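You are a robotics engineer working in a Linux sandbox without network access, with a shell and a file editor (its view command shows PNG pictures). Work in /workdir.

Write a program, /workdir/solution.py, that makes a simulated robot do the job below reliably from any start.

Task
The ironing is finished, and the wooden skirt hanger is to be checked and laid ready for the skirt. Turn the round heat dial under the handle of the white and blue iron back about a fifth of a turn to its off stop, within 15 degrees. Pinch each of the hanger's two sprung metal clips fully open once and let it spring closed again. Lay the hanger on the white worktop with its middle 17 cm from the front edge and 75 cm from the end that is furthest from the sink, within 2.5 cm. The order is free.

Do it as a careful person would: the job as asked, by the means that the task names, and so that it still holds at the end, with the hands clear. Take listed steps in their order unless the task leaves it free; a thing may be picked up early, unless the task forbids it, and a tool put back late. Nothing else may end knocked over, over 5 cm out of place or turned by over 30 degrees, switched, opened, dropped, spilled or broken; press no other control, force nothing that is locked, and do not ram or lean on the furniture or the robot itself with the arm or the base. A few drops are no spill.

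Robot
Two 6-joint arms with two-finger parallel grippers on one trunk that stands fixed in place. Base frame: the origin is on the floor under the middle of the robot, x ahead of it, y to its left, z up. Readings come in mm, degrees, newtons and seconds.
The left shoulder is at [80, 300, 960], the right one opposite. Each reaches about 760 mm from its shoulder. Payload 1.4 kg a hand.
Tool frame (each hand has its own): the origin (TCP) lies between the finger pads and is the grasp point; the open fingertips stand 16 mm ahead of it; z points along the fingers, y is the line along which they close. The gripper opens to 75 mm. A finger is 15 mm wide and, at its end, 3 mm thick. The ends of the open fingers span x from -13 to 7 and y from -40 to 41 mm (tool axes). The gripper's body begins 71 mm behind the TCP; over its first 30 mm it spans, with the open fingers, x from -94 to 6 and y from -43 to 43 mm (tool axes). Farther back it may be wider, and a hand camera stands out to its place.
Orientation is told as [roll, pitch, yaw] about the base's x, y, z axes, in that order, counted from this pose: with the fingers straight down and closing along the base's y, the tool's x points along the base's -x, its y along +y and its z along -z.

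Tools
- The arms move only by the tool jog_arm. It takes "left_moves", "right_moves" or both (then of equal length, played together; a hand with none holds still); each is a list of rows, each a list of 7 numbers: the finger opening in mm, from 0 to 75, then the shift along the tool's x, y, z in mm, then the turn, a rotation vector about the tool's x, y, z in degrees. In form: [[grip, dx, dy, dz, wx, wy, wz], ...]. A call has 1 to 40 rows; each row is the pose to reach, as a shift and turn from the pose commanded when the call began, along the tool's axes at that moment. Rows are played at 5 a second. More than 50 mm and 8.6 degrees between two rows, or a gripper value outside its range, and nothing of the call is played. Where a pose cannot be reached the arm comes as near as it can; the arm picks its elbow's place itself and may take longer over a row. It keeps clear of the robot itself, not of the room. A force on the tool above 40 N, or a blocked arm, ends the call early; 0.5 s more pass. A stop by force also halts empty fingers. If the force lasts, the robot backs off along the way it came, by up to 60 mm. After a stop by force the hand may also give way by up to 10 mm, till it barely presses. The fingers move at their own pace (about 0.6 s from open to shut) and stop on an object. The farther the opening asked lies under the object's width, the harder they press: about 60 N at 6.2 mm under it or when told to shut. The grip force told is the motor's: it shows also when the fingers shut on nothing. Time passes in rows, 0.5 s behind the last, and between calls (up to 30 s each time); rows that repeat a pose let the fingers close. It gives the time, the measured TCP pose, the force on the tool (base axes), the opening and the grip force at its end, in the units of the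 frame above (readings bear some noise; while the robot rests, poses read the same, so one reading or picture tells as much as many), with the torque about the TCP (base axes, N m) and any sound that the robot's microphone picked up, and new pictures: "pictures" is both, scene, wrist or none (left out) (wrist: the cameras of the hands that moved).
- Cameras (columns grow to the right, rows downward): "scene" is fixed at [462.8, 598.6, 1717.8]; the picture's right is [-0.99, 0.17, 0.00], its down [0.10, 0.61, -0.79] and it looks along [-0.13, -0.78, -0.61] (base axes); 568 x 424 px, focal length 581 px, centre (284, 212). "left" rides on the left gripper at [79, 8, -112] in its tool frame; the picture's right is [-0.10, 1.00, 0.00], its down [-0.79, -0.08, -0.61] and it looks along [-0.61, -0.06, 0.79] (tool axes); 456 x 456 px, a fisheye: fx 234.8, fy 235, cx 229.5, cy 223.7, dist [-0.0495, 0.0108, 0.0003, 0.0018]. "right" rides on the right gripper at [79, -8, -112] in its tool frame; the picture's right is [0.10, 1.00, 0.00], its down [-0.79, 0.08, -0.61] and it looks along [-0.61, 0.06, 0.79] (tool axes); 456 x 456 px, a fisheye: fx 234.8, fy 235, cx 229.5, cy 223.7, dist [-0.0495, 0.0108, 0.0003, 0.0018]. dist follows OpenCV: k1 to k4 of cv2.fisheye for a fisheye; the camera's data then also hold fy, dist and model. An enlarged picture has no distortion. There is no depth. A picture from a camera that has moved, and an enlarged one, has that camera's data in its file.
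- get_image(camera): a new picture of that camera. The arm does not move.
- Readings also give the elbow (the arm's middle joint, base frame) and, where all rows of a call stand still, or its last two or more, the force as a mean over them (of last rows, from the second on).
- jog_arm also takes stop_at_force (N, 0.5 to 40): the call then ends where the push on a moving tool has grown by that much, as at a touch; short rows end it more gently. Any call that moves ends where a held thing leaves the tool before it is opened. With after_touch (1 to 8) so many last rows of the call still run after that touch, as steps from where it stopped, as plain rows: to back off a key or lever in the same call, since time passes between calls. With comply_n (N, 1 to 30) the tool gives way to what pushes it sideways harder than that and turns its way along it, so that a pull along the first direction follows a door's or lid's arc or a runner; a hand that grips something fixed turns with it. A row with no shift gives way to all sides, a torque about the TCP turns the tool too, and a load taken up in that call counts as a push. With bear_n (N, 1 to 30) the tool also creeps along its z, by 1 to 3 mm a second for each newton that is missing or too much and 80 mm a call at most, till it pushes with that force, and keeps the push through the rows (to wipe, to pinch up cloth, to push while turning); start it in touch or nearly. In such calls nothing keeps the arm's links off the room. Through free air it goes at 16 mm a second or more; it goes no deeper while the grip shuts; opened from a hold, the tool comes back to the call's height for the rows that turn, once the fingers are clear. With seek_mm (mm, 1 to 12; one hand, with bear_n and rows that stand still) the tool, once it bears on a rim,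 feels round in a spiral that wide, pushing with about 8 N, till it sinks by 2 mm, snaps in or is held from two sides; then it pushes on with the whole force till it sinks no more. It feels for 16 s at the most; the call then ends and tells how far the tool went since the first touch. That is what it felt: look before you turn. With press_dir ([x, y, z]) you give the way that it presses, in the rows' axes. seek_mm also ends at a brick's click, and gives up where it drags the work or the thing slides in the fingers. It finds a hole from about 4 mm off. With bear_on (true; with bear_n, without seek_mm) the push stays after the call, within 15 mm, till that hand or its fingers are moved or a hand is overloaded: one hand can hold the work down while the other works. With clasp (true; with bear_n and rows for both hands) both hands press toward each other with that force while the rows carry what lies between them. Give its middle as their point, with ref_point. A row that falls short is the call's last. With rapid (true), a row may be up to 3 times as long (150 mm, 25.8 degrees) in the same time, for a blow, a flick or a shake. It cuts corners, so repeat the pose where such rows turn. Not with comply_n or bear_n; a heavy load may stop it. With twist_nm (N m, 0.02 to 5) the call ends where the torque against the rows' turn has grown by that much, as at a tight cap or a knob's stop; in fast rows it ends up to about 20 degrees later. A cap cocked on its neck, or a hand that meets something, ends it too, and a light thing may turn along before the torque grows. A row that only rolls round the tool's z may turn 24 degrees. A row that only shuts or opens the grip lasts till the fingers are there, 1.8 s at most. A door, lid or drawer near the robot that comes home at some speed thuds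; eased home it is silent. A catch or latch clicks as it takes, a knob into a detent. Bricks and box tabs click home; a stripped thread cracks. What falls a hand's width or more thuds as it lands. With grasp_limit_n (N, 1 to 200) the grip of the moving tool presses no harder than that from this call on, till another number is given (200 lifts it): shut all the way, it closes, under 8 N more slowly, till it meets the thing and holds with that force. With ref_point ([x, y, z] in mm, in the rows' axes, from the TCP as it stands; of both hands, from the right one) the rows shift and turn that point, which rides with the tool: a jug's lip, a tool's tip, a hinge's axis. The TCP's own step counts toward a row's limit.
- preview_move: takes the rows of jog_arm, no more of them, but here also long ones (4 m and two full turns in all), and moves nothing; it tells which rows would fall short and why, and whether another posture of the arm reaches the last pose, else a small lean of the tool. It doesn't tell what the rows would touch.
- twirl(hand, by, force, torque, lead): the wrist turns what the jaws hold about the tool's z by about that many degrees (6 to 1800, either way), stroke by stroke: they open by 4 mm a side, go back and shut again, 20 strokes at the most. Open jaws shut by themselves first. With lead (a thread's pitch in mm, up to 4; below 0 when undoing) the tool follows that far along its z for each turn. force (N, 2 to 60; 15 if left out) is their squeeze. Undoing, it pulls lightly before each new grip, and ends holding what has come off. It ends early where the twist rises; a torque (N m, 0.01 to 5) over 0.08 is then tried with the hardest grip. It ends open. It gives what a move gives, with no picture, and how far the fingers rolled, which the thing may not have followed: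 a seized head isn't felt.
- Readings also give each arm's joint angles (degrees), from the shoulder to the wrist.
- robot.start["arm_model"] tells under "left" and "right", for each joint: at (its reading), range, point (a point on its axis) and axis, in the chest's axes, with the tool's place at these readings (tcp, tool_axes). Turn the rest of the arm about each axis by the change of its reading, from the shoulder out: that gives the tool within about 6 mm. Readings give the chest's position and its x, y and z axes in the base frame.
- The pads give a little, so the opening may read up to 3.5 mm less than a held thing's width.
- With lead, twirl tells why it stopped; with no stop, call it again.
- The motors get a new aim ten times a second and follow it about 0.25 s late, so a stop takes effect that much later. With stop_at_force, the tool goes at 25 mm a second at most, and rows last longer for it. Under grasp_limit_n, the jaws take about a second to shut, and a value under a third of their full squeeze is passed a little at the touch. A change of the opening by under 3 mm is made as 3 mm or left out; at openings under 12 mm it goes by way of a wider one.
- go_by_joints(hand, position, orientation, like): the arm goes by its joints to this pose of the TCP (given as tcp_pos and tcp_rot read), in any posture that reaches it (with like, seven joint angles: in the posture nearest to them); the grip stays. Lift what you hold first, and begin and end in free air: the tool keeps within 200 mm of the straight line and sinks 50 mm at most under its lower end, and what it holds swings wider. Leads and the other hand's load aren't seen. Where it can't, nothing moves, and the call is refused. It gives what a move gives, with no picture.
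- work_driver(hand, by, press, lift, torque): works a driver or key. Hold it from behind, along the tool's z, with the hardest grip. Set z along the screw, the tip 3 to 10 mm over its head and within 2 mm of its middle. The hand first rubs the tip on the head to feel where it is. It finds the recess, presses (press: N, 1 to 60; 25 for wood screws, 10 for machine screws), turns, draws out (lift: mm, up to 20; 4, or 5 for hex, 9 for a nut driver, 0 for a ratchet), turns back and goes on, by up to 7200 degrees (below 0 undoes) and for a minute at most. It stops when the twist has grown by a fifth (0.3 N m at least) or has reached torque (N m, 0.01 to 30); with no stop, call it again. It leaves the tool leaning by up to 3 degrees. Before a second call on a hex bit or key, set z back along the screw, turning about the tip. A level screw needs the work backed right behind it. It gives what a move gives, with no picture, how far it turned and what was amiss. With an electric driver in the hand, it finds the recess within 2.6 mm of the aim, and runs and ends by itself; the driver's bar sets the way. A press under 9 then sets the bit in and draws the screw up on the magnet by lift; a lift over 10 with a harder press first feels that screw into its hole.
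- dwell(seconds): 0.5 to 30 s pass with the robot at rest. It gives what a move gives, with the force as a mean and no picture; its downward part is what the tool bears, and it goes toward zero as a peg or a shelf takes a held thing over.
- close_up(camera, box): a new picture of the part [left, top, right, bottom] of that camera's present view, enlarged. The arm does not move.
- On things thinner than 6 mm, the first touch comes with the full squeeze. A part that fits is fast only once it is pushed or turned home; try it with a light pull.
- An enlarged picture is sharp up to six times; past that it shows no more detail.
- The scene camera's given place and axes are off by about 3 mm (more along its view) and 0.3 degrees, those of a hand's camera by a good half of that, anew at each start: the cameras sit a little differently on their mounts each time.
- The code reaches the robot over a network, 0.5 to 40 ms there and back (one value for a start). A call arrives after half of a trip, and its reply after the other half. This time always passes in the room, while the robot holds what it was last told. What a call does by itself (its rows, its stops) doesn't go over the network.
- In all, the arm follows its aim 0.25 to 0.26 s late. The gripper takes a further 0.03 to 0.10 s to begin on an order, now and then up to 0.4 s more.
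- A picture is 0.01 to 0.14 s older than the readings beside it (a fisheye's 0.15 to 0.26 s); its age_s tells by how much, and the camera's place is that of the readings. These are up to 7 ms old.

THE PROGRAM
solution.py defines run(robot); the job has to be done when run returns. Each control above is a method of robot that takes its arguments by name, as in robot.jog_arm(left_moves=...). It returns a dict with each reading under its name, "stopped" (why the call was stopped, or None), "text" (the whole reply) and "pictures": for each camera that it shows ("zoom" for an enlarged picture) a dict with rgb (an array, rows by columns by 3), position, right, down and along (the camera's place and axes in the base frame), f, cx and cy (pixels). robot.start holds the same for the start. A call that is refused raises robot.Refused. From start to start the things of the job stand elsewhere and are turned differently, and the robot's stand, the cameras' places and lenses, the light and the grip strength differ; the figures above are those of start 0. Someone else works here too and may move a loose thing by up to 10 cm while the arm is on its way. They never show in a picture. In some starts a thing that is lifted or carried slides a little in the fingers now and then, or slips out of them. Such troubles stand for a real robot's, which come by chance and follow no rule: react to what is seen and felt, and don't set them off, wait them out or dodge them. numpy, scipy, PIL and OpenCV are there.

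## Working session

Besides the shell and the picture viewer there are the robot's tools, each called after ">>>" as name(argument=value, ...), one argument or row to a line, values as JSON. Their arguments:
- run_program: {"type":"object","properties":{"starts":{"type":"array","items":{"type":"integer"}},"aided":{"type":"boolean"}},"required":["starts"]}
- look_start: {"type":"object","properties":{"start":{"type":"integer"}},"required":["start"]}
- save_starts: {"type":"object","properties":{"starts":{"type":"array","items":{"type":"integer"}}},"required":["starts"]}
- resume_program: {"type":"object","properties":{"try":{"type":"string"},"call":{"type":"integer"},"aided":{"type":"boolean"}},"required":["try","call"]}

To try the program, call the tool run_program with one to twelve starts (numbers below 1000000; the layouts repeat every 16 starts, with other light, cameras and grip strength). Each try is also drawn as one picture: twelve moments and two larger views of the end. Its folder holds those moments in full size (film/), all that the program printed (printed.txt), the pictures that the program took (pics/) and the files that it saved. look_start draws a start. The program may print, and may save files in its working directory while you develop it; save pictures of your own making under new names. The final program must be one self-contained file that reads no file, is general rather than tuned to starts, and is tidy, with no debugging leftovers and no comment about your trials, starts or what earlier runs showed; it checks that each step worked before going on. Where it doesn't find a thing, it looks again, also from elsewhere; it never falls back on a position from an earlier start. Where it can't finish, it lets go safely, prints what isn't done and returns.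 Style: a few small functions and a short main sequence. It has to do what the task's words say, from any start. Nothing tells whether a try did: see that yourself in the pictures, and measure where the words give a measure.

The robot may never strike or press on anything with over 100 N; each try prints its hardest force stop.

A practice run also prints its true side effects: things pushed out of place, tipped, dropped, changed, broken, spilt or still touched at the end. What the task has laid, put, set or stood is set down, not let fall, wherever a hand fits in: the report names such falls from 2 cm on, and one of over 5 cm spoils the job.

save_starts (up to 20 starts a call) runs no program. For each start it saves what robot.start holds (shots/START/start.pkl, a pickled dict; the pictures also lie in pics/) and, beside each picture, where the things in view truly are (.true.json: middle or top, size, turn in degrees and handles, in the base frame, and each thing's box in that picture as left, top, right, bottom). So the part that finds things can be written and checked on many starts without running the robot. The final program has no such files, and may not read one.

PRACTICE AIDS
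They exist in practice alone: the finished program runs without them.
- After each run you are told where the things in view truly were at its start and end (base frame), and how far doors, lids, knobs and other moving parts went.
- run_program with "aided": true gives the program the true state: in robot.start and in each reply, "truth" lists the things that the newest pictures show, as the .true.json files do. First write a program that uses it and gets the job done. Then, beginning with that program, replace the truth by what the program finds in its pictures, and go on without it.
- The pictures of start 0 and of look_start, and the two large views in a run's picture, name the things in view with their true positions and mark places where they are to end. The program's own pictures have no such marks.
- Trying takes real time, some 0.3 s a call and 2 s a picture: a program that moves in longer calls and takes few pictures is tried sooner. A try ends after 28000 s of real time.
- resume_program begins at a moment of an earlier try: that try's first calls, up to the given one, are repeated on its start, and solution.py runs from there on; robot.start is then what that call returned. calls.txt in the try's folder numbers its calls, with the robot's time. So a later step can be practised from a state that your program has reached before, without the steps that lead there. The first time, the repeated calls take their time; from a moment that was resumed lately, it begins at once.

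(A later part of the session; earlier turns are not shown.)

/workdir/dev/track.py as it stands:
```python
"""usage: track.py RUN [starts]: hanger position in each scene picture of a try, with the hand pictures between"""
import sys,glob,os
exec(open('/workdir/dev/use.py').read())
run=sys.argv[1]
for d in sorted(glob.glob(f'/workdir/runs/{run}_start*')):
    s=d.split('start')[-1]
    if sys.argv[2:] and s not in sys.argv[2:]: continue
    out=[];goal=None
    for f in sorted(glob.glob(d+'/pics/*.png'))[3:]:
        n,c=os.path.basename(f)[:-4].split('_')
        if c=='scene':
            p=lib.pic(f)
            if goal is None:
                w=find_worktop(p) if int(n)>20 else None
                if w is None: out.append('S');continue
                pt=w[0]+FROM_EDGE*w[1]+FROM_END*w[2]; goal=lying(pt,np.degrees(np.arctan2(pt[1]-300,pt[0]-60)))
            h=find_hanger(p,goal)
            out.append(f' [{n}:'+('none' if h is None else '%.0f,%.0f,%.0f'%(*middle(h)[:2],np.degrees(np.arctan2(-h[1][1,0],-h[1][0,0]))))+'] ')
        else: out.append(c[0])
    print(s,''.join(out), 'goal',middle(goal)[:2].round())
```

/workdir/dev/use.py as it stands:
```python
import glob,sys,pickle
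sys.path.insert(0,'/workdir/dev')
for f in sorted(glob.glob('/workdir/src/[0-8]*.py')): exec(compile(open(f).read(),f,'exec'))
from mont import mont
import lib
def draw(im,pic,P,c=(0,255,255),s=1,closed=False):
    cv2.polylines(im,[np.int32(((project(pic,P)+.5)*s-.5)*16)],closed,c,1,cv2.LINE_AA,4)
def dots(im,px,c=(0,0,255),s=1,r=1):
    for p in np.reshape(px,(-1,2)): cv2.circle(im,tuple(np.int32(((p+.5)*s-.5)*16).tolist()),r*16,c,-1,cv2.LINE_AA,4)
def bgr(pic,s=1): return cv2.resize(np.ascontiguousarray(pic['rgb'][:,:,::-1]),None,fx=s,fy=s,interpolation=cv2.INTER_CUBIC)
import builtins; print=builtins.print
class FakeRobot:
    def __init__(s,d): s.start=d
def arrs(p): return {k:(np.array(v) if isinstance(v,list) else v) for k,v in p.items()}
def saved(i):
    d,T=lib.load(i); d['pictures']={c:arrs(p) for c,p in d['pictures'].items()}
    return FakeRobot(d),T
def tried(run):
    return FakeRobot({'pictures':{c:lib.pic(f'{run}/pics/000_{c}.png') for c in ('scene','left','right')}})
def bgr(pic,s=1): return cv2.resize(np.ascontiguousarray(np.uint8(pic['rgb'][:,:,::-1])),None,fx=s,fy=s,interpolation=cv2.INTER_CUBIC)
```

>>> run_program(
  starts=[1048,1049,1050,1051,1052,1053,1054,1055,1056,1057,1058,1059],
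)

```text
start 1048: the program ran to its end; ended at 247 s after 129 calls; force stops 0; side effects: none; picture: runs/044_start1048/film.png
truly, at the start (base frame, mm): steam iron heat dial middle [575.0, -571.0, 1018.0], turned to 70.0 degrees (shut 0.0, open 270.0); skirt hanger left clip middle [565.0, -177.0, 923.0], turned to -0.0 degrees (shut 0.0, open 22.0); skirt hanger right clip middle [345.0, -177.0, 923.0], turned to -0.0 degrees (shut 0.0, open 22.0); skirt hanger middle [455.0, -198.0, 916.0], turned -180.0 degrees; white worktop top [480.0, -150.0, 910.0], turned -180.0 degrees; washer programme dial middle [299.0, 170.0, 754.0], turned to 0.0 degrees (shut 0.0, open 300.0); washer start button middle [305.0, 373.0, 730.0], slid to -0.0 (shut 0.0, open 3.0); washer extra rinse button middle [305.0, 417.0, 730.0], slid to -0.0 (shut 0.0, open 3.0); washer spin speed button middle [305.0, 461.0, 730.0], slid to -0.0 (shut 0.0, open 3.0); steam iron middle [569.0, -569.0, 1035.0], turned 160.0 degrees; detergent drawer middle [367.0, 610.0, 736.0], slid to 0.0 (shut 0.0, open 150.0); steam iron cord middle [621.0, -638.0, 918.0]; handkerchief middle [718.0, 422.0, 918.0], its own corners [[817.0, 533.0, 919.0], [610.0, 518.0, 918.0], [619.0, 311.0, 918.0], [826.0, 324.0, 918.0]], 100% lying open
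truly, at the end (base frame, mm): steam iron heat dial middle [575.0, -571.0, 1018.0], turned to 0.0 degrees (shut 0.0, open 270.0); skirt hanger left clip middle [587.0, 7.0, 923.0], turned to -0.0 degrees (shut 0.0, open 22.0); skirt hanger right clip middle [397.0, 119.0, 923.0], turned to -0.0 degrees (shut 0.0, open 22.0); skirt hanger middle [482.0, 45.0, 916.0], turned 150.0 degrees; white worktop top [480.0, -150.0, 910.0], turned -180.0 degrees; washer spin speed button middle [305.0, 461.0, 730.0], slid to -0.0 (shut 0.0, open 3.0); washer extra rinse button middle [305.0, 417.0, 730.0], slid to -0.0 (shut 0.0, open 3.0); washer start button middle [305.0, 373.0, 730.0], slid to -0.0 (shut 0.0, open 3.0); detergent drawer middle [367.0, 610.0, 736.0], slid to 0.0 (shut 0.0, open 150.0); steam iron middle [569.0, -569.0, 1035.0], turned 160.0 degrees
truly, parts that move: steam iron heat dial turns from 0 (shut) to 270 (open) degrees: 70 at the start, -0 to 70 on the way, 0 at the end; skirt hanger left clip turns from 0 (shut) to 22 (open) degrees: -0 at the start, -0 to 22 on the way, -0 at the end; skirt hanger right clip turns from 0 (shut) to 22 (open) degrees: -0 at the start, -0 to 22 on the way, -0 at the end; washer programme dial turns from 0 (shut) to 300 (open) degrees: 0 at the start, 0 to 0 on the way, 0 at the end; washer start button slides from 0 (shut) to 3 (open) mm: -0 at the start, -0 to -0 on the way, -0 at the end; washer extra rinse button slides from 0 (shut) to 3 (open) mm: -0 at the start, -0 to -0 on the way, -0 at the end; washer spin speed button slides from 0 (shut) to 3 (open) mm: -0 at the start, -0 to -0 on the way, -0 at the end; detergent drawer slides from 0 (shut) to 150 (open) mm: 0 at the start, 0 to 0 on the way, 0 at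 the end

start 1049: the program ran to its end; ended at 234 s after 122 calls; force stops 0; side effects: none; picture: runs/044_start1049/film.png
truly, at the start (base frame, mm): steam iron heat dial middle [575.0, -521.0, 1018.0], turned to 70.0 degrees (shut 0.0, open 270.0); skirt hanger left clip middle [567.0, -176.0, 923.0], turned to -0.0 degrees (shut 0.0, open 22.0); skirt hanger right clip middle [347.0, -176.0, 923.0], turned to -0.0 degrees (shut 0.0, open 22.0); skirt hanger middle [457.0, -197.0, 916.0], turned -180.0 degrees; white worktop top [480.0, -100.0, 910.0], turned -180.0 degrees; boiler mains switch middle [211.0, -637.0, 1101.0], turned to 10.0 degrees (shut -10.0, open 10.0); washer programme dial middle [299.0, 220.0, 754.0], turned to 0.0 degrees (shut 0.0, open 300.0); washer start button middle [305.0, 423.0, 730.0], slid to -0.0 (shut 0.0, open 3.0); washer extra rinse button middle [305.0, 467.0, 730.0], slid to -0.0 (shut 0.0, open 3.0); steam iron middle [569.0, -519.0, 1035.0], turned 160.0 degrees; washer spin speed button middle [305.0, 511.0, 730.0], slid to -0.0 (shut 0.0, open 3.0); steam iron cord middle [621.0, -588.0, 918.0]
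truly, at the end (base frame, mm): steam iron heat dial middle [575.0, -521.0, 1018.0], turned to 0.0 degrees (shut 0.0, open 270.0); skirt hanger left clip middle [593.0, 80.0, 923.0], turned to -0.0 degrees (shut 0.0, open 22.0); skirt hanger right clip middle [394.0, 173.0, 923.0], turned to -0.0 degrees (shut 0.0, open 22.0); skirt hanger middle [485.0, 108.0, 916.0], turned 155.0 degrees; white worktop top [480.0, -100.0, 910.0], turned -180.0 degrees; washer spin speed button middle [305.0, 511.0, 730.0], slid to -0.0 (shut 0.0, open 3.0); washer extra rinse button middle [305.0, 467.0, 730.0], slid to -0.0 (shut 0.0, open 3.0); washer start button middle [305.0, 423.0, 730.0], slid to -0.0 (shut 0.0, open 3.0); steam iron middle [569.0, -519.0, 1035.0], turned 160.0 degrees; detergent drawer middle [367.0, 660.0, 736.0], slid to 0.0 (shut 0.0, open 150.0); steam iron cord middle [621.0, -588.0, 918.0]; washer programme dial middle [299.0, 220.0, 754.0], turned to 0.0 degrees (shut 0.0, open 300.0)
truly, parts that move: steam iron heat dial turns from 0 (shut) to 270 (open) degrees: 70 at the start, -0 to 70 on the way, 0 at the end; skirt hanger left clip turns from 0 (shut) to 22 (open) degrees: -0 at the start, -0 to 22 on the way, -0 at the end; skirt hanger right clip turns from 0 (shut) to 22 (open) degrees: -0 at the start, -0 to 22 on the way, -0 at the end; boiler mains switch turns from -10 (shut) to 10 (open) degrees: 10 at the start, 10 to 10 on the way, 10 at the end; washer programme dial turns from 0 (shut) to 300 (open) degrees: 0 at the start, 0 to 0 on the way, 0 at the end; washer start button slides from 0 (shut) to 3 (open) mm: -0 at the start, -0 to -0 on the way, -0 at the end; washer extra rinse button slides from 0 (shut) to 3 (open) mm: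 -0 at the start, -0 to -0 on the way, -0 at the end; washer spin speed button slides from 0 (shut) to 3 (open) mm: -0 at the start, -0 to -0 on the way, -0 at the end
Trouble in the step 'pinch both clips': the hanger is no longer where it was seen

start 1050: the program ran to its end; ended at 294 s after 152 calls; force stops 0; side effects: none; picture: runs/044_start1050/film.png
truly, at the start (base frame, mm): steam iron heat dial middle [575.0, -521.0, 1018.0], turned to 70.0 degrees (shut 0.0, open 270.0); skirt hanger left clip middle [581.0, -158.0, 923.0], turned to -0.0 degrees (shut 0.0, open 22.0); skirt hanger right clip middle [361.0, -158.0, 923.0], turned to -0.0 degrees (shut 0.0, open 22.0); skirt hanger middle [471.0, -179.0, 916.0], turned -180.0 degrees; white worktop top [480.0, -100.0, 910.0], turned -180.0 degrees; washer extra rinse button middle [305.0, 467.0, 730.0], slid to -0.0 (shut 0.0, open 3.0); washer start button middle [305.0, 423.0, 730.0], slid to -0.0 (shut 0.0, open 3.0); washer spin speed button middle [305.0, 511.0, 730.0], slid to -0.0 (shut 0.0, open 3.0); steam iron middle [569.0, -519.0, 1035.0], turned 160.0 degrees; washer programme dial middle [299.0, 220.0, 754.0], turned to 0.0 degrees (shut 0.0, open 300.0); detergent drawer middle [367.0, 660.0, 736.0], slid to 0.0 (shut 0.0, open 150.0); steam iron cord middle [621.0, -588.0, 918.0]
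truly, at the end (base frame, mm): steam iron heat dial middle [579.0, -522.0, 1018.0], turned to 0.0 degrees (shut 0.0, open 270.0); skirt hanger left clip middle [589.0, 61.0, 923.0], turned to -0.0 degrees (shut 0.0, open 22.0); skirt hanger right clip middle [392.0, 159.0, 923.0], turned to -0.0 degrees (shut 0.0, open 22.0); skirt hanger middle [481.0, 92.0, 916.0], turned 154.0 degrees; white worktop top [480.0, -100.0, 910.0], turned -180.0 degrees; washer spin speed button middle [305.0, 511.0, 730.0], slid to -0.0 (shut 0.0, open 3.0); washer extra rinse button middle [305.0, 467.0, 730.0], slid to -0.0 (shut 0.0, open 3.0); washer start button middle [305.0, 423.0, 730.0], slid to -0.0 (shut 0.0, open 3.0); steam iron middle [573.0, -520.0, 1035.0], turned 160.0 degrees; detergent drawer middle [367.0, 660.0, 736.0], slid to 0.0 (shut 0.0, open 150.0); washer programme dial middle [299.0, 220.0, 754.0], turned to 0.0 degrees (shut 0.0, open 300.0); steam iron cord middle [622.0, -587.0, 918.0]
truly, parts that move: steam iron heat dial turns from 0 (shut) to 270 (open) degrees: 70 at the start, 0 to 70 on the way, 0 at the end; skirt hanger left clip turns from 0 (shut) to 22 (open) degrees: -0 at the start, -0 to 22 on the way, -0 at the end; skirt hanger right clip turns from 0 (shut) to 22 (open) degrees: -0 at the start, -0 to 22 on the way, -0 at the end; washer extra rinse button slides from 0 (shut) to 3 (open) mm: -0 at the start, -0 to -0 on the way, -0 at the end; washer start button slides from 0 (shut) to 3 (open) mm: -0 at the start, -0 to -0 on the way, -0 at the end; washer spin speed button slides from 0 (shut) to 3 (open) mm: -0 at the start, -0 to -0 on the way, -0 at the end; washer programme dial turns from 0 (shut) to 300 (open) degrees: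 0 at the start, 0 to 0 on the way, 0 at the end; detergent drawer slides from 0 (shut) to 150 (open) mm: 0 at the start, 0 to 0 on the way, 0 at the end
Trouble in the step 'lay the hanger in its place': the hanger is no longer where it was seen

start 1051: the program ran to its end; ended at 231 s after 120 calls; force stops 0; side effects: none; picture: runs/044_start1051/film.png
truly, at the start (base frame, mm): steam iron heat dial middle [575.0, -571.0, 1018.0], turned to 70.0 degrees (shut 0.0, open 270.0); skirt hanger left clip middle [554.0, -148.0, 923.0], turned to -0.0 degrees (shut 0.0, open 22.0); skirt hanger right clip middle [334.0, -148.0, 923.0], turned to -0.0 degrees (shut 0.0, open 22.0); skirt hanger middle [444.0, -169.0, 916.0], turned -180.0 degrees; white worktop top [480.0, -150.0, 910.0], turned -180.0 degrees; washer programme dial middle [299.0, 170.0, 754.0], turned to 0.0 degrees (shut 0.0, open 300.0); washer start button middle [305.0, 373.0, 730.0], slid to -0.0 (shut 0.0, open 3.0); washer extra rinse button middle [305.0, 417.0, 730.0], slid to -0.0 (shut 0.0, open 3.0); washer spin speed button middle [305.0, 461.0, 730.0], slid to -0.0 (shut 0.0, open 3.0); steam iron middle [569.0, -569.0, 1035.0], turned 160.0 degrees; detergent drawer middle [367.0, 610.0, 736.0], slid to 0.0 (shut 0.0, open 150.0); steam iron cord middle [621.0, -638.0, 918.0]; handkerchief middle [718.0, 422.0, 918.0], its own corners [[817.0, 533.0, 919.0], [610.0, 518.0, 918.0], [619.0, 311.0, 918.0], [826.0, 324.0, 918.0]], 100% lying open
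truly, at the end (base frame, mm): steam iron heat dial middle [575.0, -571.0, 1018.0], turned to 0.0 degrees (shut 0.0, open 270.0); skirt hanger left clip middle [590.0, 12.0, 923.0], turned to -0.0 degrees (shut 0.0, open 22.0); skirt hanger right clip middle [400.0, 123.0, 923.0], turned to -0.0 degrees (shut 0.0, open 22.0); skirt hanger middle [485.0, 50.0, 916.0], turned 150.0 degrees; white worktop top [480.0, -150.0, 910.0], turned -180.0 degrees; washer spin speed button middle [305.0, 461.0, 730.0], slid to -0.0 (shut 0.0, open 3.0); washer extra rinse button middle [305.0, 417.0, 730.0], slid to -0.0 (shut 0.0, open 3.0); washer start button middle [305.0, 373.0, 730.0], slid to -0.0 (shut 0.0, open 3.0); detergent drawer middle [367.0, 610.0, 736.0], slid to 0.0 (shut 0.0, open 150.0); steam iron middle [569.0, -569.0, 1035.0], turned 160.0 degrees
truly, parts that move: steam iron heat dial turns from 0 (shut) to 270 (open) degrees: 70 at the start, -0 to 70 on the way, 0 at the end; skirt hanger left clip turns from 0 (shut) to 22 (open) degrees: -0 at the start, -0 to 22 on the way, -0 at the end; skirt hanger right clip turns from 0 (shut) to 22 (open) degrees: -0 at the start, -0 to 22 on the way, -0 at the end; washer programme dial turns from 0 (shut) to 300 (open) degrees: 0 at the start, 0 to 0 on the way, 0 at the end; washer start button slides from 0 (shut) to 3 (open) mm: -0 at the start, -0 to -0 on the way, -0 at the end; washer extra rinse button slides from 0 (shut) to 3 (open) mm: -0 at the start, -0 to -0 on the way, -0 at the end; washer spin speed button slides from 0 (shut) to 3 (open) mm: -0 at the start, -0 to -0 on the way, -0 at the end; detergent drawer slides from 0 (shut) to 150 (open) mm: 0 at the start, 0 to 0 on the way, 0 at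 the end
Trouble in the step 'pinch both clips': the hanger is no longer where it was seen

start 1052: the program ran to its end; ended at 292 s after 153 calls; force stops 0; side effects: none; picture: runs/044_start1052/film.png
truly, at the start (base frame, mm): steam iron heat dial middle [575.0, -521.0, 1018.0], turned to 70.0 degrees (shut 0.0, open 270.0); skirt hanger left clip middle [587.0, -230.0, 923.0], turned to -0.0 degrees (shut 0.0, open 22.0); skirt hanger right clip middle [367.0, -230.0, 923.0], turned to -0.0 degrees (shut 0.0, open 22.0); skirt hanger middle [477.0, -251.0, 916.0], turned -180.0 degrees; white worktop top [480.0, -100.0, 910.0], turned -180.0 degrees; boiler mains switch middle [211.0, -637.0, 1101.0], turned to 10.0 degrees (shut -10.0, open 10.0); washer programme dial middle [299.0, 220.0, 754.0], turned to 0.0 degrees (shut 0.0, open 300.0); washer start button middle [305.0, 423.0, 730.0], slid to -0.0 (shut 0.0, open 3.0); washer extra rinse button middle [305.0, 467.0, 730.0], slid to -0.0 (shut 0.0, open 3.0); steam iron middle [569.0, -519.0, 1035.0], turned 160.0 degrees; washer spin speed button middle [305.0, 511.0, 730.0], slid to -0.0 (shut 0.0, open 3.0); steam iron cord middle [621.0, -588.0, 918.0]
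truly, at the end (base frame, mm): steam iron heat dial middle [575.0, -521.0, 1018.0], turned to 0.0 degrees (shut 0.0, open 270.0); skirt hanger left clip middle [588.0, 72.0, 923.0], turned to -0.0 degrees (shut 0.0, open 22.0); skirt hanger right clip middle [391.0, 171.0, 923.0], turned to -0.0 degrees (shut 0.0, open 22.0); skirt hanger middle [480.0, 103.0, 916.0], turned 153.0 degrees; white worktop top [480.0, -100.0, 910.0], turned -180.0 degrees; washer spin speed button middle [305.0, 511.0, 730.0], slid to -0.0 (shut 0.0, open 3.0); washer extra rinse button middle [305.0, 467.0, 730.0], slid to -0.0 (shut 0.0, open 3.0); washer start button middle [305.0, 423.0, 730.0], slid to -0.0 (shut 0.0, open 3.0); steam iron middle [569.0, -519.0, 1035.0], turned 160.0 degrees; detergent drawer middle [367.0, 660.0, 736.0], slid to 0.0 (shut 0.0, open 150.0); steam iron cord middle [621.0, -588.0, 918.0]
truly, parts that move: steam iron heat dial turns from 0 (shut) to 270 (open) degrees: 70 at the start, -0 to 70 on the way, 0 at the end; skirt hanger left clip turns from 0 (shut) to 22 (open) degrees: -0 at the start, -0 to 22 on the way, -0 at the end; skirt hanger right clip turns from 0 (shut) to 22 (open) degrees: -0 at the start, -0 to 22 on the way, -0 at the end; boiler mains switch turns from -10 (shut) to 10 (open) degrees: 10 at the start, 10 to 10 on the way, 10 at the end; washer programme dial turns from 0 (shut) to 300 (open) degrees: 0 at the start, 0 to 0 on the way, 0 at the end; washer start button slides from 0 (shut) to 3 (open) mm: -0 at the start, -0 to -0 on the way, -0 at the end; washer extra rinse button slides from 0 (shut) to 3 (open) mm: -0 at the start, -0 to -0 on the way, -0 at the end; washer spin speed button slides from 0 (shut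) to 3 (open) mm: -0 at the start, -0 to -0 on the way, -0 at the end
Trouble in the step 'pinch both clips': the right arm stopped in row 7 (right hand): the held thing left the tool; the commanded pose is now the measured one

start 1053: the program ran to its end; ended at 208 s after 110 calls; force stops 0; side effects: none; picture: runs/044_start1053/film.png
truly, at the start (base frame, mm): steam iron heat dial middle [575.0, -521.0, 1018.0], turned to 70.0 degrees (shut 0.0, open 270.0); skirt hanger left clip middle [575.0, -186.0, 923.0], turned to -0.0 degrees (shut 0.0, open 22.0); skirt hanger right clip middle [355.0, -186.0, 923.0], turned to -0.0 degrees (shut 0.0, open 22.0); skirt hanger middle [465.0, -207.0, 916.0], turned -180.0 degrees; white worktop top [480.0, -100.0, 910.0], turned -180.0 degrees; washer extra rinse button middle [305.0, 467.0, 730.0], slid to -0.0 (shut 0.0, open 3.0); washer start button middle [305.0, 423.0, 730.0], slid to -0.0 (shut 0.0, open 3.0); washer spin speed button middle [305.0, 511.0, 730.0], slid to -0.0 (shut 0.0, open 3.0); boiler mains switch middle [211.0, -637.0, 1101.0], turned to 10.0 degrees (shut -10.0, open 10.0); steam iron middle [569.0, -519.0, 1035.0], turned 160.0 degrees; washer programme dial middle [299.0, 220.0, 754.0], turned to 0.0 degrees (shut 0.0, open 300.0); detergent drawer middle [367.0, 660.0, 736.0], slid to 0.0 (shut 0.0, open 150.0); steam iron cord middle [621.0, -588.0, 918.0]
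truly, at the end (base frame, mm): steam iron heat dial middle [575.0, -521.0, 1018.0], turned to 0.0 degrees (shut 0.0, open 270.0); skirt hanger left clip middle [596.0, 71.0, 923.0], turned to -0.0 degrees (shut 0.0, open 22.0); skirt hanger right clip middle [397.0, 167.0, 923.0], turned to -0.0 degrees (shut 0.0, open 22.0); skirt hanger middle [488.0, 100.0, 916.0], turned 154.0 degrees; white worktop top [480.0, -100.0, 910.0], turned -180.0 degrees; washer spin speed button middle [305.0, 511.0, 730.0], slid to -0.0 (shut 0.0, open 3.0); washer extra rinse button middle [305.0, 467.0, 730.0], slid to -0.0 (shut 0.0, open 3.0); washer start button middle [305.0, 423.0, 730.0], slid to -0.0 (shut 0.0, open 3.0); steam iron middle [569.0, -519.0, 1035.0], turned 160.0 degrees; detergent drawer middle [367.0, 660.0, 736.0], slid to 0.0 (shut 0.0, open 150.0); steam iron cord middle [621.0, -588.0, 918.0]; washer programme dial middle [299.0, 220.0, 754.0], turned to 0.0 degrees (shut 0.0, open 300.0)
truly, parts that move: steam iron heat dial turns from 0 (shut) to 270 (open) degrees: 70 at the start, -0 to 70 on the way, 0 at the end; skirt hanger left clip turns from 0 (shut) to 22 (open) degrees: -0 at the start, -0 to 22 on the way, -0 at the end; skirt hanger right clip turns from 0 (shut) to 22 (open) degrees: -0 at the start, -0 to 22 on the way, -0 at the end; washer extra rinse button slides from 0 (shut) to 3 (open) mm: -0 at the start, -0 to -0 on the way, -0 at the end; washer start button slides from 0 (shut) to 3 (open) mm: -0 at the start, -0 to -0 on the way, -0 at the end; washer spin speed button slides from 0 (shut) to 3 (open) mm: -0 at the start, -0 to -0 on the way, -0 at the end; boiler mains switch turns from -10 (shut) to 10 (open) degrees: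 10 at the start, 10 to 10 on the way, 10 at the end; washer programme dial turns from 0 (shut) to 300 (open) degrees: 0 at the start, 0 to 0 on the way, 0 at the end

start 1054: the program ran to its end; ended at 250 s after 129 calls; force stops 0; side effects: none; picture: runs/044_start1054/film.png
truly, at the start (base frame, mm): steam iron heat dial middle [575.0, -621.0, 1018.0], turned to 70.0 degrees (shut 0.0, open 270.0); skirt hanger left clip middle [551.0, -194.0, 923.0], turned to -0.0 degrees (shut 0.0, open 22.0); skirt hanger right clip middle [331.0, -194.0, 923.0], turned to -0.0 degrees (shut 0.0, open 22.0); skirt hanger middle [441.0, -215.0, 916.0], turned -180.0 degrees; white worktop top [480.0, -200.0, 910.0], turned -180.0 degrees; washer start button middle [305.0, 323.0, 730.0], slid to -0.0 (shut 0.0, open 3.0); washer extra rinse button middle [305.0, 367.0, 730.0], slid to -0.0 (shut 0.0, open 3.0); washer spin speed button middle [305.0, 411.0, 730.0], slid to -0.0 (shut 0.0, open 3.0); washer programme dial middle [299.0, 120.0, 754.0], turned to 0.0 degrees (shut 0.0, open 300.0); steam iron middle [569.0, -619.0, 1035.0], turned 160.0 degrees; detergent drawer middle [367.0, 560.0, 736.0], slid to 0.0 (shut 0.0, open 150.0); handkerchief middle [718.0, 372.0, 918.0], its own corners [[817.0, 483.0, 919.0], [610.0, 468.0, 918.0], [619.0, 261.0, 918.0], [826.0, 274.0, 918.0]], 100% lying open
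truly, at the end (base frame, mm): steam iron heat dial middle [575.0, -621.0, 1018.0], turned to 0.0 degrees (shut 0.0, open 270.0); skirt hanger left clip middle [577.0, -44.0, 923.0], turned to -0.0 degrees (shut 0.0, open 22.0); skirt hanger right clip middle [397.0, 81.0, 923.0], turned to -0.0 degrees (shut 0.0, open 22.0); skirt hanger middle [475.0, 1.0, 916.0], turned 145.0 degrees; white worktop top [480.0, -200.0, 910.0], turned -180.0 degrees; washer spin speed button middle [305.0, 411.0, 730.0], slid to -0.0 (shut 0.0, open 3.0); detergent drawer middle [367.0, 560.0, 736.0], slid to 0.0 (shut 0.0, open 150.0); washer extra rinse button middle [305.0, 367.0, 730.0], slid to -0.0 (shut 0.0, open 3.0); washer start button middle [305.0, 323.0, 730.0], slid to -0.0 (shut 0.0, open 3.0); bucket handle middle [349.0, -69.0, 666.0], turned to -0.0 degrees (shut 0.0, open 200.0); steam iron middle [569.0, -619.0, 1035.0], turned 160.0 degrees
truly, parts that move: steam iron heat dial turns from 0 (shut) to 270 (open) degrees: 70 at the start, -0 to 70 on the way, 0 at the end; skirt hanger left clip turns from 0 (shut) to 22 (open) degrees: -0 at the start, -0 to 22 on the way, -0 at the end; skirt hanger right clip turns from 0 (shut) to 22 (open) degrees: -0 at the start, -0 to 22 on the way, -0 at the end; washer start button slides from 0 (shut) to 3 (open) mm: -0 at the start, -0 to -0 on the way, -0 at the end; washer extra rinse button slides from 0 (shut) to 3 (open) mm: -0 at the start, -0 to -0 on the way, -0 at the end; washer spin speed button slides from 0 (shut) to 3 (open) mm: -0 at the start, -0 to -0 on the way, -0 at the end; washer programme dial turns from 0 (shut) to 300 (open) degrees: 0 at the start, 0 to 0 on the way, 0 at the end; detergent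 drawer slides from 0 (shut) to 150 (open) mm: 0 at the start, 0 to 0 on the way, 0 at the end

start 1055: the program ran to its end; ended at 246 s after 130 calls; force stops 0; side effects: none; picture: runs/044_start1055/film.png
truly, at the start (base frame, mm): steam iron heat dial middle [575.0, -421.0, 1018.0], turned to 70.0 degrees (shut 0.0, open 270.0); skirt hanger left clip middle [582.0, -126.0, 923.0], turned to -0.0 degrees (shut 0.0, open 22.0); skirt hanger right clip middle [362.0, -126.0, 923.0], turned to -0.0 degrees (shut 0.0, open 22.0); skirt hanger middle [472.0, -147.0, 916.0], turned -180.0 degrees; white worktop top [480.0, 0.0, 910.0], turned -180.0 degrees; washer start button middle [305.0, 523.0, 730.0], slid to -0.0 (shut 0.0, open 3.0); washer programme dial middle [299.0, 320.0, 754.0], turned to 0.0 degrees (shut 0.0, open 300.0); washer extra rinse button middle [305.0, 567.0, 730.0], slid to -0.0 (shut 0.0, open 3.0); steam iron middle [569.0, -419.0, 1035.0], turned 160.0 degrees; washer spin speed button middle [305.0, 611.0, 730.0], slid to -0.0 (shut 0.0, open 3.0); steam iron cord middle [621.0, -488.0, 918.0]; detergent drawer middle [367.0, 760.0, 736.0], slid to 0.0 (shut 0.0, open 150.0)
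truly, at the end (base frame, mm): steam iron heat dial middle [575.0, -421.0, 1018.0], turned to 0.2 degrees (shut 0.0, open 270.0); skirt hanger left clip middle [590.0, 207.0, 923.0], turned to -0.0 degrees (shut 0.0, open 22.0); skirt hanger right clip middle [375.0, 252.0, 923.0], turned to -0.0 degrees (shut 0.0, open 22.0); skirt hanger middle [479.0, 209.0, 916.0], turned 168.0 degrees; white worktop top [480.0, 0.0, 910.0], turned -180.0 degrees; steam iron middle [569.0, -419.0, 1035.0], turned 160.0 degrees; washer start button middle [305.0, 523.0, 730.0], slid to -0.0 (shut 0.0, open 3.0); washer extra rinse button middle [305.0, 567.0, 730.0], slid to -0.0 (shut 0.0, open 3.0); washer spin speed button middle [305.0, 611.0, 730.0], slid to -0.0 (shut 0.0, open 3.0); washer programme dial middle [299.0, 320.0, 754.0], turned to 0.0 degrees (shut 0.0, open 300.0); steam iron cord middle [621.0, -488.0, 918.0]
truly, parts that move: steam iron heat dial turns from 0 (shut) to 270 (open) degrees: 70 at the start, -0 to 70 on the way, 0.2 at the end; skirt hanger left clip turns from 0 (shut) to 22 (open) degrees: -0 at the start, -0 to 22 on the way, -0 at the end; skirt hanger right clip turns from 0 (shut) to 22 (open) degrees: -0 at the start, -0 to 22 on the way, -0 at the end; washer start button slides from 0 (shut) to 3 (open) mm: -0 at the start, -0 to -0 on the way, -0 at the end; washer programme dial turns from 0 (shut) to 300 (open) degrees: 0 at the start, 0 to 0 on the way, 0 at the end; washer extra rinse button slides from 0 (shut) to 3 (open) mm: -0 at the start, -0 to -0 on the way, -0 at the end; washer spin speed button slides from 0 (shut) to 3 (open) mm: -0 at the start, -0 to -0 on the way, -0 at the end; detergent drawer slides from 0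 (shut) to 150 (open) mm: 0 at the start, 0 to 0 on the way, 0 at the end

start 1056: the program ran to its end; ended at 253 s after 127 calls; force stops 0; side effects: none; picture: runs/044_start1056/film.png
truly, at the start (base frame, mm): steam iron heat dial middle [575.0, -571.0, 1018.0], turned to 70.0 degrees (shut 0.0, open 270.0); skirt hanger left clip middle [553.0, -176.0, 923.0], turned to -0.0 degrees (shut 0.0, open 22.0); skirt hanger right clip middle [333.0, -176.0, 923.0], turned to -0.0 degrees (shut 0.0, open 22.0); skirt hanger middle [443.0, -197.0, 916.0], turned -180.0 degrees; white worktop top [480.0, -150.0, 910.0], turned -180.0 degrees; washer programme dial middle [299.0, 170.0, 754.0], turned to 0.0 degrees (shut 0.0, open 300.0); washer start button middle [305.0, 373.0, 730.0], slid to -0.0 (shut 0.0, open 3.0); washer extra rinse button middle [305.0, 417.0, 730.0], slid to -0.0 (shut 0.0, open 3.0); washer spin speed button middle [305.0, 461.0, 730.0], slid to -0.0 (shut 0.0, open 3.0); steam iron middle [569.0, -569.0, 1035.0], turned 160.0 degrees; detergent drawer middle [367.0, 610.0, 736.0], slid to 0.0 (shut 0.0, open 150.0); steam iron cord middle [621.0, -638.0, 918.0]; handkerchief middle [718.0, 422.0, 918.0], its own corners [[817.0, 533.0, 919.0], [610.0, 518.0, 918.0], [619.0, 311.0, 918.0], [826.0, 324.0, 918.0]], 100% lying open
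truly, at the end (base frame, mm): steam iron heat dial middle [575.0, -571.0, 1018.0], turned to 0.0 degrees (shut 0.0, open 270.0); skirt hanger left clip middle [596.0, 18.0, 923.0], turned to -0.0 degrees (shut 0.0, open 22.0); skirt hanger right clip middle [408.0, 130.0, 923.0], turned to -0.0 degrees (shut 0.0, open 22.0); skirt hanger middle [491.0, 56.0, 916.0], turned 149.0 degrees; white worktop top [480.0, -150.0, 910.0], turned -180.0 degrees; boiler mains switch middle [211.0, -687.0, 1101.0], turned to 10.0 degrees (shut -10.0, open 10.0); steam iron middle [569.0, -569.0, 1035.0], turned 160.0 degrees
truly, parts that move: steam iron heat dial turns from 0 (shut) to 270 (open) degrees: 70 at the start, -0 to 70 on the way, 0 at the end; skirt hanger left clip turns from 0 (shut) to 22 (open) degrees: -0 at the start, -0 to 22 on the way, -0 at the end; skirt hanger right clip turns from 0 (shut) to 22 (open) degrees: -0 at the start, -0 to 22 on the way, -0 at the end; washer programme dial turns from 0 (shut) to 300 (open) degrees: 0 at the start, 0 to 0 on the way, 0 at the end; washer start button slides from 0 (shut) to 3 (open) mm: -0 at the start, -0 to -0 on the way, -0 at the end; washer extra rinse button slides from 0 (shut) to 3 (open) mm: -0 at the start, -0 to -0 on the way, -0 at the end; washer spin speed button slides from 0 (shut) to 3 (open) mm: -0 at the start, -0 to -0 on the way, -0 at the end; detergent drawer slides from 0 (shut) to 150 (open) mm: 0 at the start, 0 to 0 on the way, 0 at the end

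start 1057: the program ran to its end; ended at 252 s after 131 calls; force stops 0; side effects: none; picture: runs/044_start1057/film.png
truly, at the start (base frame, mm): steam iron heat dial middle [625.0, -471.0, 1018.0], turned to 70.0 degrees (shut 0.0, open 270.0); skirt hanger left clip middle [629.0, -260.0, 923.0], turned to -0.0 degrees (shut 0.0, open 22.0); skirt hanger right clip middle [409.0, -260.0, 923.0], turned to -0.0 degrees (shut 0.0, open 22.0); skirt hanger middle [519.0, -281.0, 916.0], turned -180.0 degrees; white worktop top [530.0, -50.0, 910.0], turned -180.0 degrees; washer programme dial middle [349.0, 270.0, 754.0], turned to 0.0 degrees (shut 0.0, open 300.0); washer start button middle [355.0, 473.0, 730.0], slid to -0.0 (shut 0.0, open 3.0); washer extra rinse button middle [355.0, 517.0, 730.0], slid to -0.0 (shut 0.0, open 3.0); washer spin speed button middle [355.0, 561.0, 730.0], slid to -0.0 (shut 0.0, open 3.0); bucket handle middle [399.0, 81.0, 666.0], turned to -0.0 degrees (shut 0.0, open 200.0); boiler mains switch middle [261.0, -587.0, 1101.0], turned to 10.0 degrees (shut -10.0, open 10.0); steam iron middle [619.0, -469.0, 1035.0], turned 160.0 degrees; steam iron cord middle [671.0, -538.0, 918.0]; bucket middle [452.0, 5.0, 601.0], turned -180.0 degrees; detergent drawer middle [417.0, 710.0, 736.0], slid to 0.0 (shut 0.0, open 150.0)
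truly, at the end (base frame, mm): steam iron heat dial middle [625.0, -471.0, 1018.0], turned to 0.0 degrees (shut 0.0, open 270.0); skirt hanger left clip middle [649.0, 153.0, 923.0], turned to -0.0 degrees (shut 0.0, open 22.0); skirt hanger right clip middle [438.0, 215.0, 923.0], turned to -0.0 degrees (shut 0.0, open 22.0); skirt hanger middle [537.0, 164.0, 916.0], turned 164.0 degrees; white worktop top [530.0, -50.0, 910.0], turned -180.0 degrees; boiler mains switch middle [261.0, -587.0, 1101.0], turned to 10.0 degrees (shut -10.0, open 10.0); washer extra rinse button middle [355.0, 517.0, 730.0], slid to -0.0 (shut 0.0, open 3.0); washer spin speed button middle [355.0, 561.0, 730.0], slid to -0.0 (shut 0.0, open 3.0); washer start button middle [355.0, 473.0, 730.0], slid to -0.0 (shut 0.0, open 3.0); steam iron middle [619.0, -469.0, 1035.0], turned 160.0 degrees; washer programme dial middle [349.0, 270.0, 754.0], turned to 0.0 degrees (shut 0.0, open 300.0); detergent drawer middle [417.0, 710.0, 736.0], slid to 0.0 (shut 0.0, open 150.0); steam iron cord middle [671.0, -538.0, 918.0]
truly, parts that move: steam iron heat dial turns from 0 (shut) to 270 (open) degrees: 70 at the start, -0 to 70 on the way, 0 at the end; skirt hanger left clip turns from 0 (shut) to 22 (open) degrees: -0 at the start, -0 to 22 on the way, -0 at the end; skirt hanger right clip turns from 0 (shut) to 22 (open) degrees: -0 at the start, -0 to 22 on the way, -0 at the end; washer programme dial turns from 0 (shut) to 300 (open) degrees: 0 at the start, 0 to 0 on the way, 0 at the end; washer start button slides from 0 (shut) to 3 (open) mm: -0 at the start, -0 to -0 on the way, -0 at the end; washer extra rinse button slides from 0 (shut) to 3 (open) mm: -0 at the start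, -0 to -0 on the way, -0 at the end; washer spin speed button slides from 0 (shut) to 3 (open) mm: -0 at the start, -0 to -0 on the way, -0 at the end; bucket handle turns from 0 (shut) to 200 (open) degrees: -0 at the start, -0 to -0 on the way, -0 at the end

start 1058: the program ran to its end; ended at 270 s after 142 calls; force stops 0; side effects: none; picture: runs/044_start1058/film.png
truly, at the start (base frame, mm): steam iron heat dial middle [575.0, -421.0, 1018.0], turned to 70.0 degrees (shut 0.0, open 270.0); skirt hanger left clip middle [576.0, -85.0, 923.0], turned to -0.0 degrees (shut 0.0, open 22.0); skirt hanger right clip middle [356.0, -85.0, 923.0], turned to -0.0 degrees (shut 0.0, open 22.0); skirt hanger middle [466.0, -106.0, 916.0], turned -180.0 degrees; white worktop top [480.0, 0.0, 910.0], turned -180.0 degrees; washer programme dial middle [299.0, 320.0, 754.0], turned to 0.0 degrees (shut 0.0, open 300.0); washer start button middle [305.0, 523.0, 730.0], slid to -0.0 (shut 0.0, open 3.0); washer extra rinse button middle [305.0, 567.0, 730.0], slid to -0.0 (shut 0.0, open 3.0); steam iron middle [569.0, -419.0, 1035.0], turned 160.0 degrees; washer spin speed button middle [305.0, 611.0, 730.0], slid to -0.0 (shut 0.0, open 3.0); steam iron cord middle [621.0, -488.0, 918.0]; detergent drawer middle [367.0, 760.0, 736.0], slid to 0.0 (shut 0.0, open 150.0)
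truly, at the end (base frame, mm): steam iron heat dial middle [577.0, -421.0, 1018.0], turned to 0.0 degrees (shut 0.0, open 270.0); skirt hanger left clip middle [592.0, 194.0, 923.0], turned to -0.0 degrees (shut 0.0, open 22.0); skirt hanger right clip middle [378.0, 245.0, 923.0], turned to -0.0 degrees (shut 0.0, open 22.0); skirt hanger middle [480.0, 199.0, 916.0], turned 167.0 degrees; white worktop top [480.0, 0.0, 910.0], turned -180.0 degrees; boiler mains switch middle [211.0, -537.0, 1101.0], turned to 10.0 degrees (shut -10.0, open 10.0); steam iron middle [570.0, -419.0, 1035.0], turned 160.0 degrees; washer start button middle [305.0, 523.0, 730.0], slid to -0.0 (shut 0.0, open 3.0); washer extra rinse button middle [305.0, 567.0, 730.0], slid to -0.0 (shut 0.0, open 3.0); washer programme dial middle [299.0, 320.0, 754.0], turned to 0.0 degrees (shut 0.0, open 300.0); steam iron cord middle [622.0, -487.0, 918.0]
truly, parts that move: steam iron heat dial turns from 0 (shut) to 270 (open) degrees: 70 at the start, -0 to 70 on the way, 0 at the end; skirt hanger left clip turns from 0 (shut) to 22 (open) degrees: -0 at the start, -0 to 22 on the way, -0 at the end; skirt hanger right clip turns from 0 (shut) to 22 (open) degrees: -0 at the start, -0 to 22 on the way, -0 at the end; washer programme dial turns from 0 (shut) to 300 (open) degrees: 0 at the start, 0 to 0 on the way, 0 at the end; washer start button slides from 0 (shut) to 3 (open) mm: -0 at the start, -0 to -0 on the way, -0 at the end; washer extra rinse button slides from 0 (shut) to 3 (open) mm: -0 at the start, -0 to -0 on the way, -0 at the end; washer spin speed button slides from 0 (shut) to 3 (open) mm: -0 at the start, -0 to -0 on the way, -0 at the end; detergent drawer slides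 from 0 (shut) to 150 (open) mm: 0 at the start, 0 to 0 on the way, 0 at the end
Trouble in the step 'pinch both clips': the hanger is no longer where it was seen

start 1059: the program ran to its end; ended at 235 s after 123 calls; force stops 0; side effects: none; picture: runs/044_start1059/film.png
truly, at the start (base frame, mm): steam iron heat dial middle [625.0, -521.0, 1018.0], turned to 70.0 degrees (shut 0.0, open 270.0); skirt hanger left clip middle [601.0, -115.0, 923.0], turned to -0.0 degrees (shut 0.0, open 22.0); skirt hanger right clip middle [381.0, -115.0, 923.0], turned to -0.0 degrees (shut 0.0, open 22.0); skirt hanger middle [491.0, -136.0, 916.0], turned -180.0 degrees; white worktop top [530.0, -100.0, 910.0], turned -180.0 degrees; washer programme dial middle [349.0, 220.0, 754.0], turned to 0.0 degrees (shut 0.0, open 300.0); washer start button middle [355.0, 423.0, 730.0], slid to -0.0 (shut 0.0, open 3.0); washer extra rinse button middle [355.0, 467.0, 730.0], slid to -0.0 (shut 0.0, open 3.0); washer spin speed button middle [355.0, 511.0, 730.0], slid to -0.0 (shut 0.0, open 3.0); bucket handle middle [399.0, 31.0, 666.0], turned to -0.0 degrees (shut 0.0, open 200.0); boiler mains switch middle [261.0, -637.0, 1101.0], turned to 10.0 degrees (shut -10.0, open 10.0); detergent drawer middle [417.0, 660.0, 736.0], slid to 0.0 (shut 0.0, open 150.0); bucket middle [452.0, -45.0, 601.0], turned -180.0 degrees; steam iron middle [619.0, -519.0, 1035.0], turned 160.0 degrees
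truly, at the end (base frame, mm): steam iron heat dial middle [625.0, -521.0, 1018.0], turned to 0.0 degrees (shut 0.0, open 270.0); skirt hanger left clip middle [645.0, 81.0, 923.0], turned to -0.0 degrees (shut 0.0, open 22.0); skirt hanger right clip middle [444.0, 170.0, 923.0], turned to -0.0 degrees (shut 0.0, open 22.0); skirt hanger middle [536.0, 107.0, 916.0], turned 156.0 degrees; white worktop top [530.0, -100.0, 910.0], turned -180.0 degrees; washer spin speed button middle [355.0, 511.0, 730.0], slid to -0.0 (shut 0.0, open 3.0); washer extra rinse button middle [355.0, 467.0, 730.0], slid to -0.0 (shut 0.0, open 3.0); washer start button middle [355.0, 423.0, 730.0], slid to -0.0 (shut 0.0, open 3.0); steam iron middle [619.0, -519.0, 1035.0], turned 160.0 degrees; detergent drawer middle [417.0, 660.0, 736.0], slid to 0.0 (shut 0.0, open 150.0)
truly, parts that move: steam iron heat dial turns from 0 (shut) to 270 (open) degrees: 70 at the start, -0 to 70 on the way, 0 at the end; skirt hanger left clip turns from 0 (shut) to 22 (open) degrees: -0 at the start, -0 to 22 on the way, -0 at the end; skirt hanger right clip turns from 0 (shut) to 22 (open) degrees: -0 at the start, -0 to 22 on the way, -0 at the end; washer programme dial turns from 0 (shut) to 300 (open) degrees: 0 at the start, 0 to 0 on the way, 0 at the end; washer start button slides from 0 (shut) to 3 (open) mm: -0 at the start, -0 to -0 on the way, -0 at the end; washer extra rinse button slides from 0 (shut) to 3 (open) mm: -0 at the start, -0 to -0 on the way, -0 at the end; washer spin speed button slides from 0 (shut) to 3 (open) mm: -0 at the start, -0 to -0 on the way, -0 at the end; bucket handle turns from 0 (shut) to 200 (open) degrees: -0 at the start, -0 to -0 on the way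, -0 at the end
Trouble in the step 'pinch both clips': the hanger is no longer where it was seen
```

```bash
cd /workdir && cmp solution.py keep/final044.py && echo same && wc -l solution.py && python3 dev/track.py 044 2>&1 | head -150
```

```text
same
846 solution.py
1048 Srzrzrzrzrzrz [041:458,-193,1]  [042:458,-193,1] rr [069:425,-44,-8] llrrrrrr [134:485,40,-30] ll [157:484,46,-30]  goal [484.  56.]
1049 Srzrzrzrzrzrz [041:455,-203,0]  [042:456,-203,0] rr [059:473,-112,3] rr [086:413,-35,-11] llrrrrrr [150:483,102,-25]  goal [478.  92.]
1050 Srzrzrzrzrzrzrzrz [054:466,-168,0]  [055:466,-168,0] rr [085:407,-24,-9] llrrrrrr [149:478,93,-27] ll [161:499,9,-26] ll [183:477,98,-26]  goal [474. 117.]
1051 Srzrzrzrzrzrz [040:452,-176,-0]  [041:452,-176,-0] rr [058:480,-118,0] rr [084:426,-39,-12] llrrrrrr [148:491,43,-30]  goal [489.  34.]
1052 Srzrzrzrzrzrz [041:480,-255,-0]  [042:480,-255,-0] rr [069:458,-209,-4] rr [094:418,-40,-10] llrrrrrr [160:492,106,-27] ll [184:485,98,-27]  goal [483.  93.]
1053 Srzrzrzrzrzrz [043:476,-204,-0]  [044:477,-204,0] rr [072:444,-36,-7] llrrrrrr [137:498,100,-26]  goal [495. 110.]
1054 Srzrzrzrzrzrz [041:444,-216,-1]  [042:444,-216,-1] rr [069:420,-40,-12] llrrrrrr [134:484,-6,-35] ll [157:480,-1,-35]  goal [480.  -2.]
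1055 Srzrzrzrzrzrz [043:472,-149,-0]  [044:472,-149,-0] rr [072:417,-43,-8] llrrrrrr [137:487,203,-11] ll [160:479,205,-12]  goal [478. 203.]
1056 Srzrzrzrzrzrz [040:445,-195,1]  [041:445,-195,1] rr [068:423,-55,-9] llrrrrrr [136:none]  [139:none] lll goal [485.  52.]
1057 Srzrzrzrzrzrz [043:520,-287,0]  [044:520,-287,0] rr [071:476,-49,-10] llrrrrrr [137:547,155,-17] ll [160:540,156,-16]  goal [537. 150.]
1058 Srzrzrzrzrzrz [043:466,-106,0]  [044:466,-106,0] rr [061:500,-61,2] rr [086:414,-35,-12] llrrrrrr [150:476,189,-13] ll [172:481,196,-14]  goal [480. 202.]
1059 Srzrzrzrzrzrz [043:484,-140,0]  [044:484,-140,0] rr [061:520,-203,-2] rr [086:453,-45,-8] llrrrrrr [151:529,101,-24]  goal [524.  95.]
```

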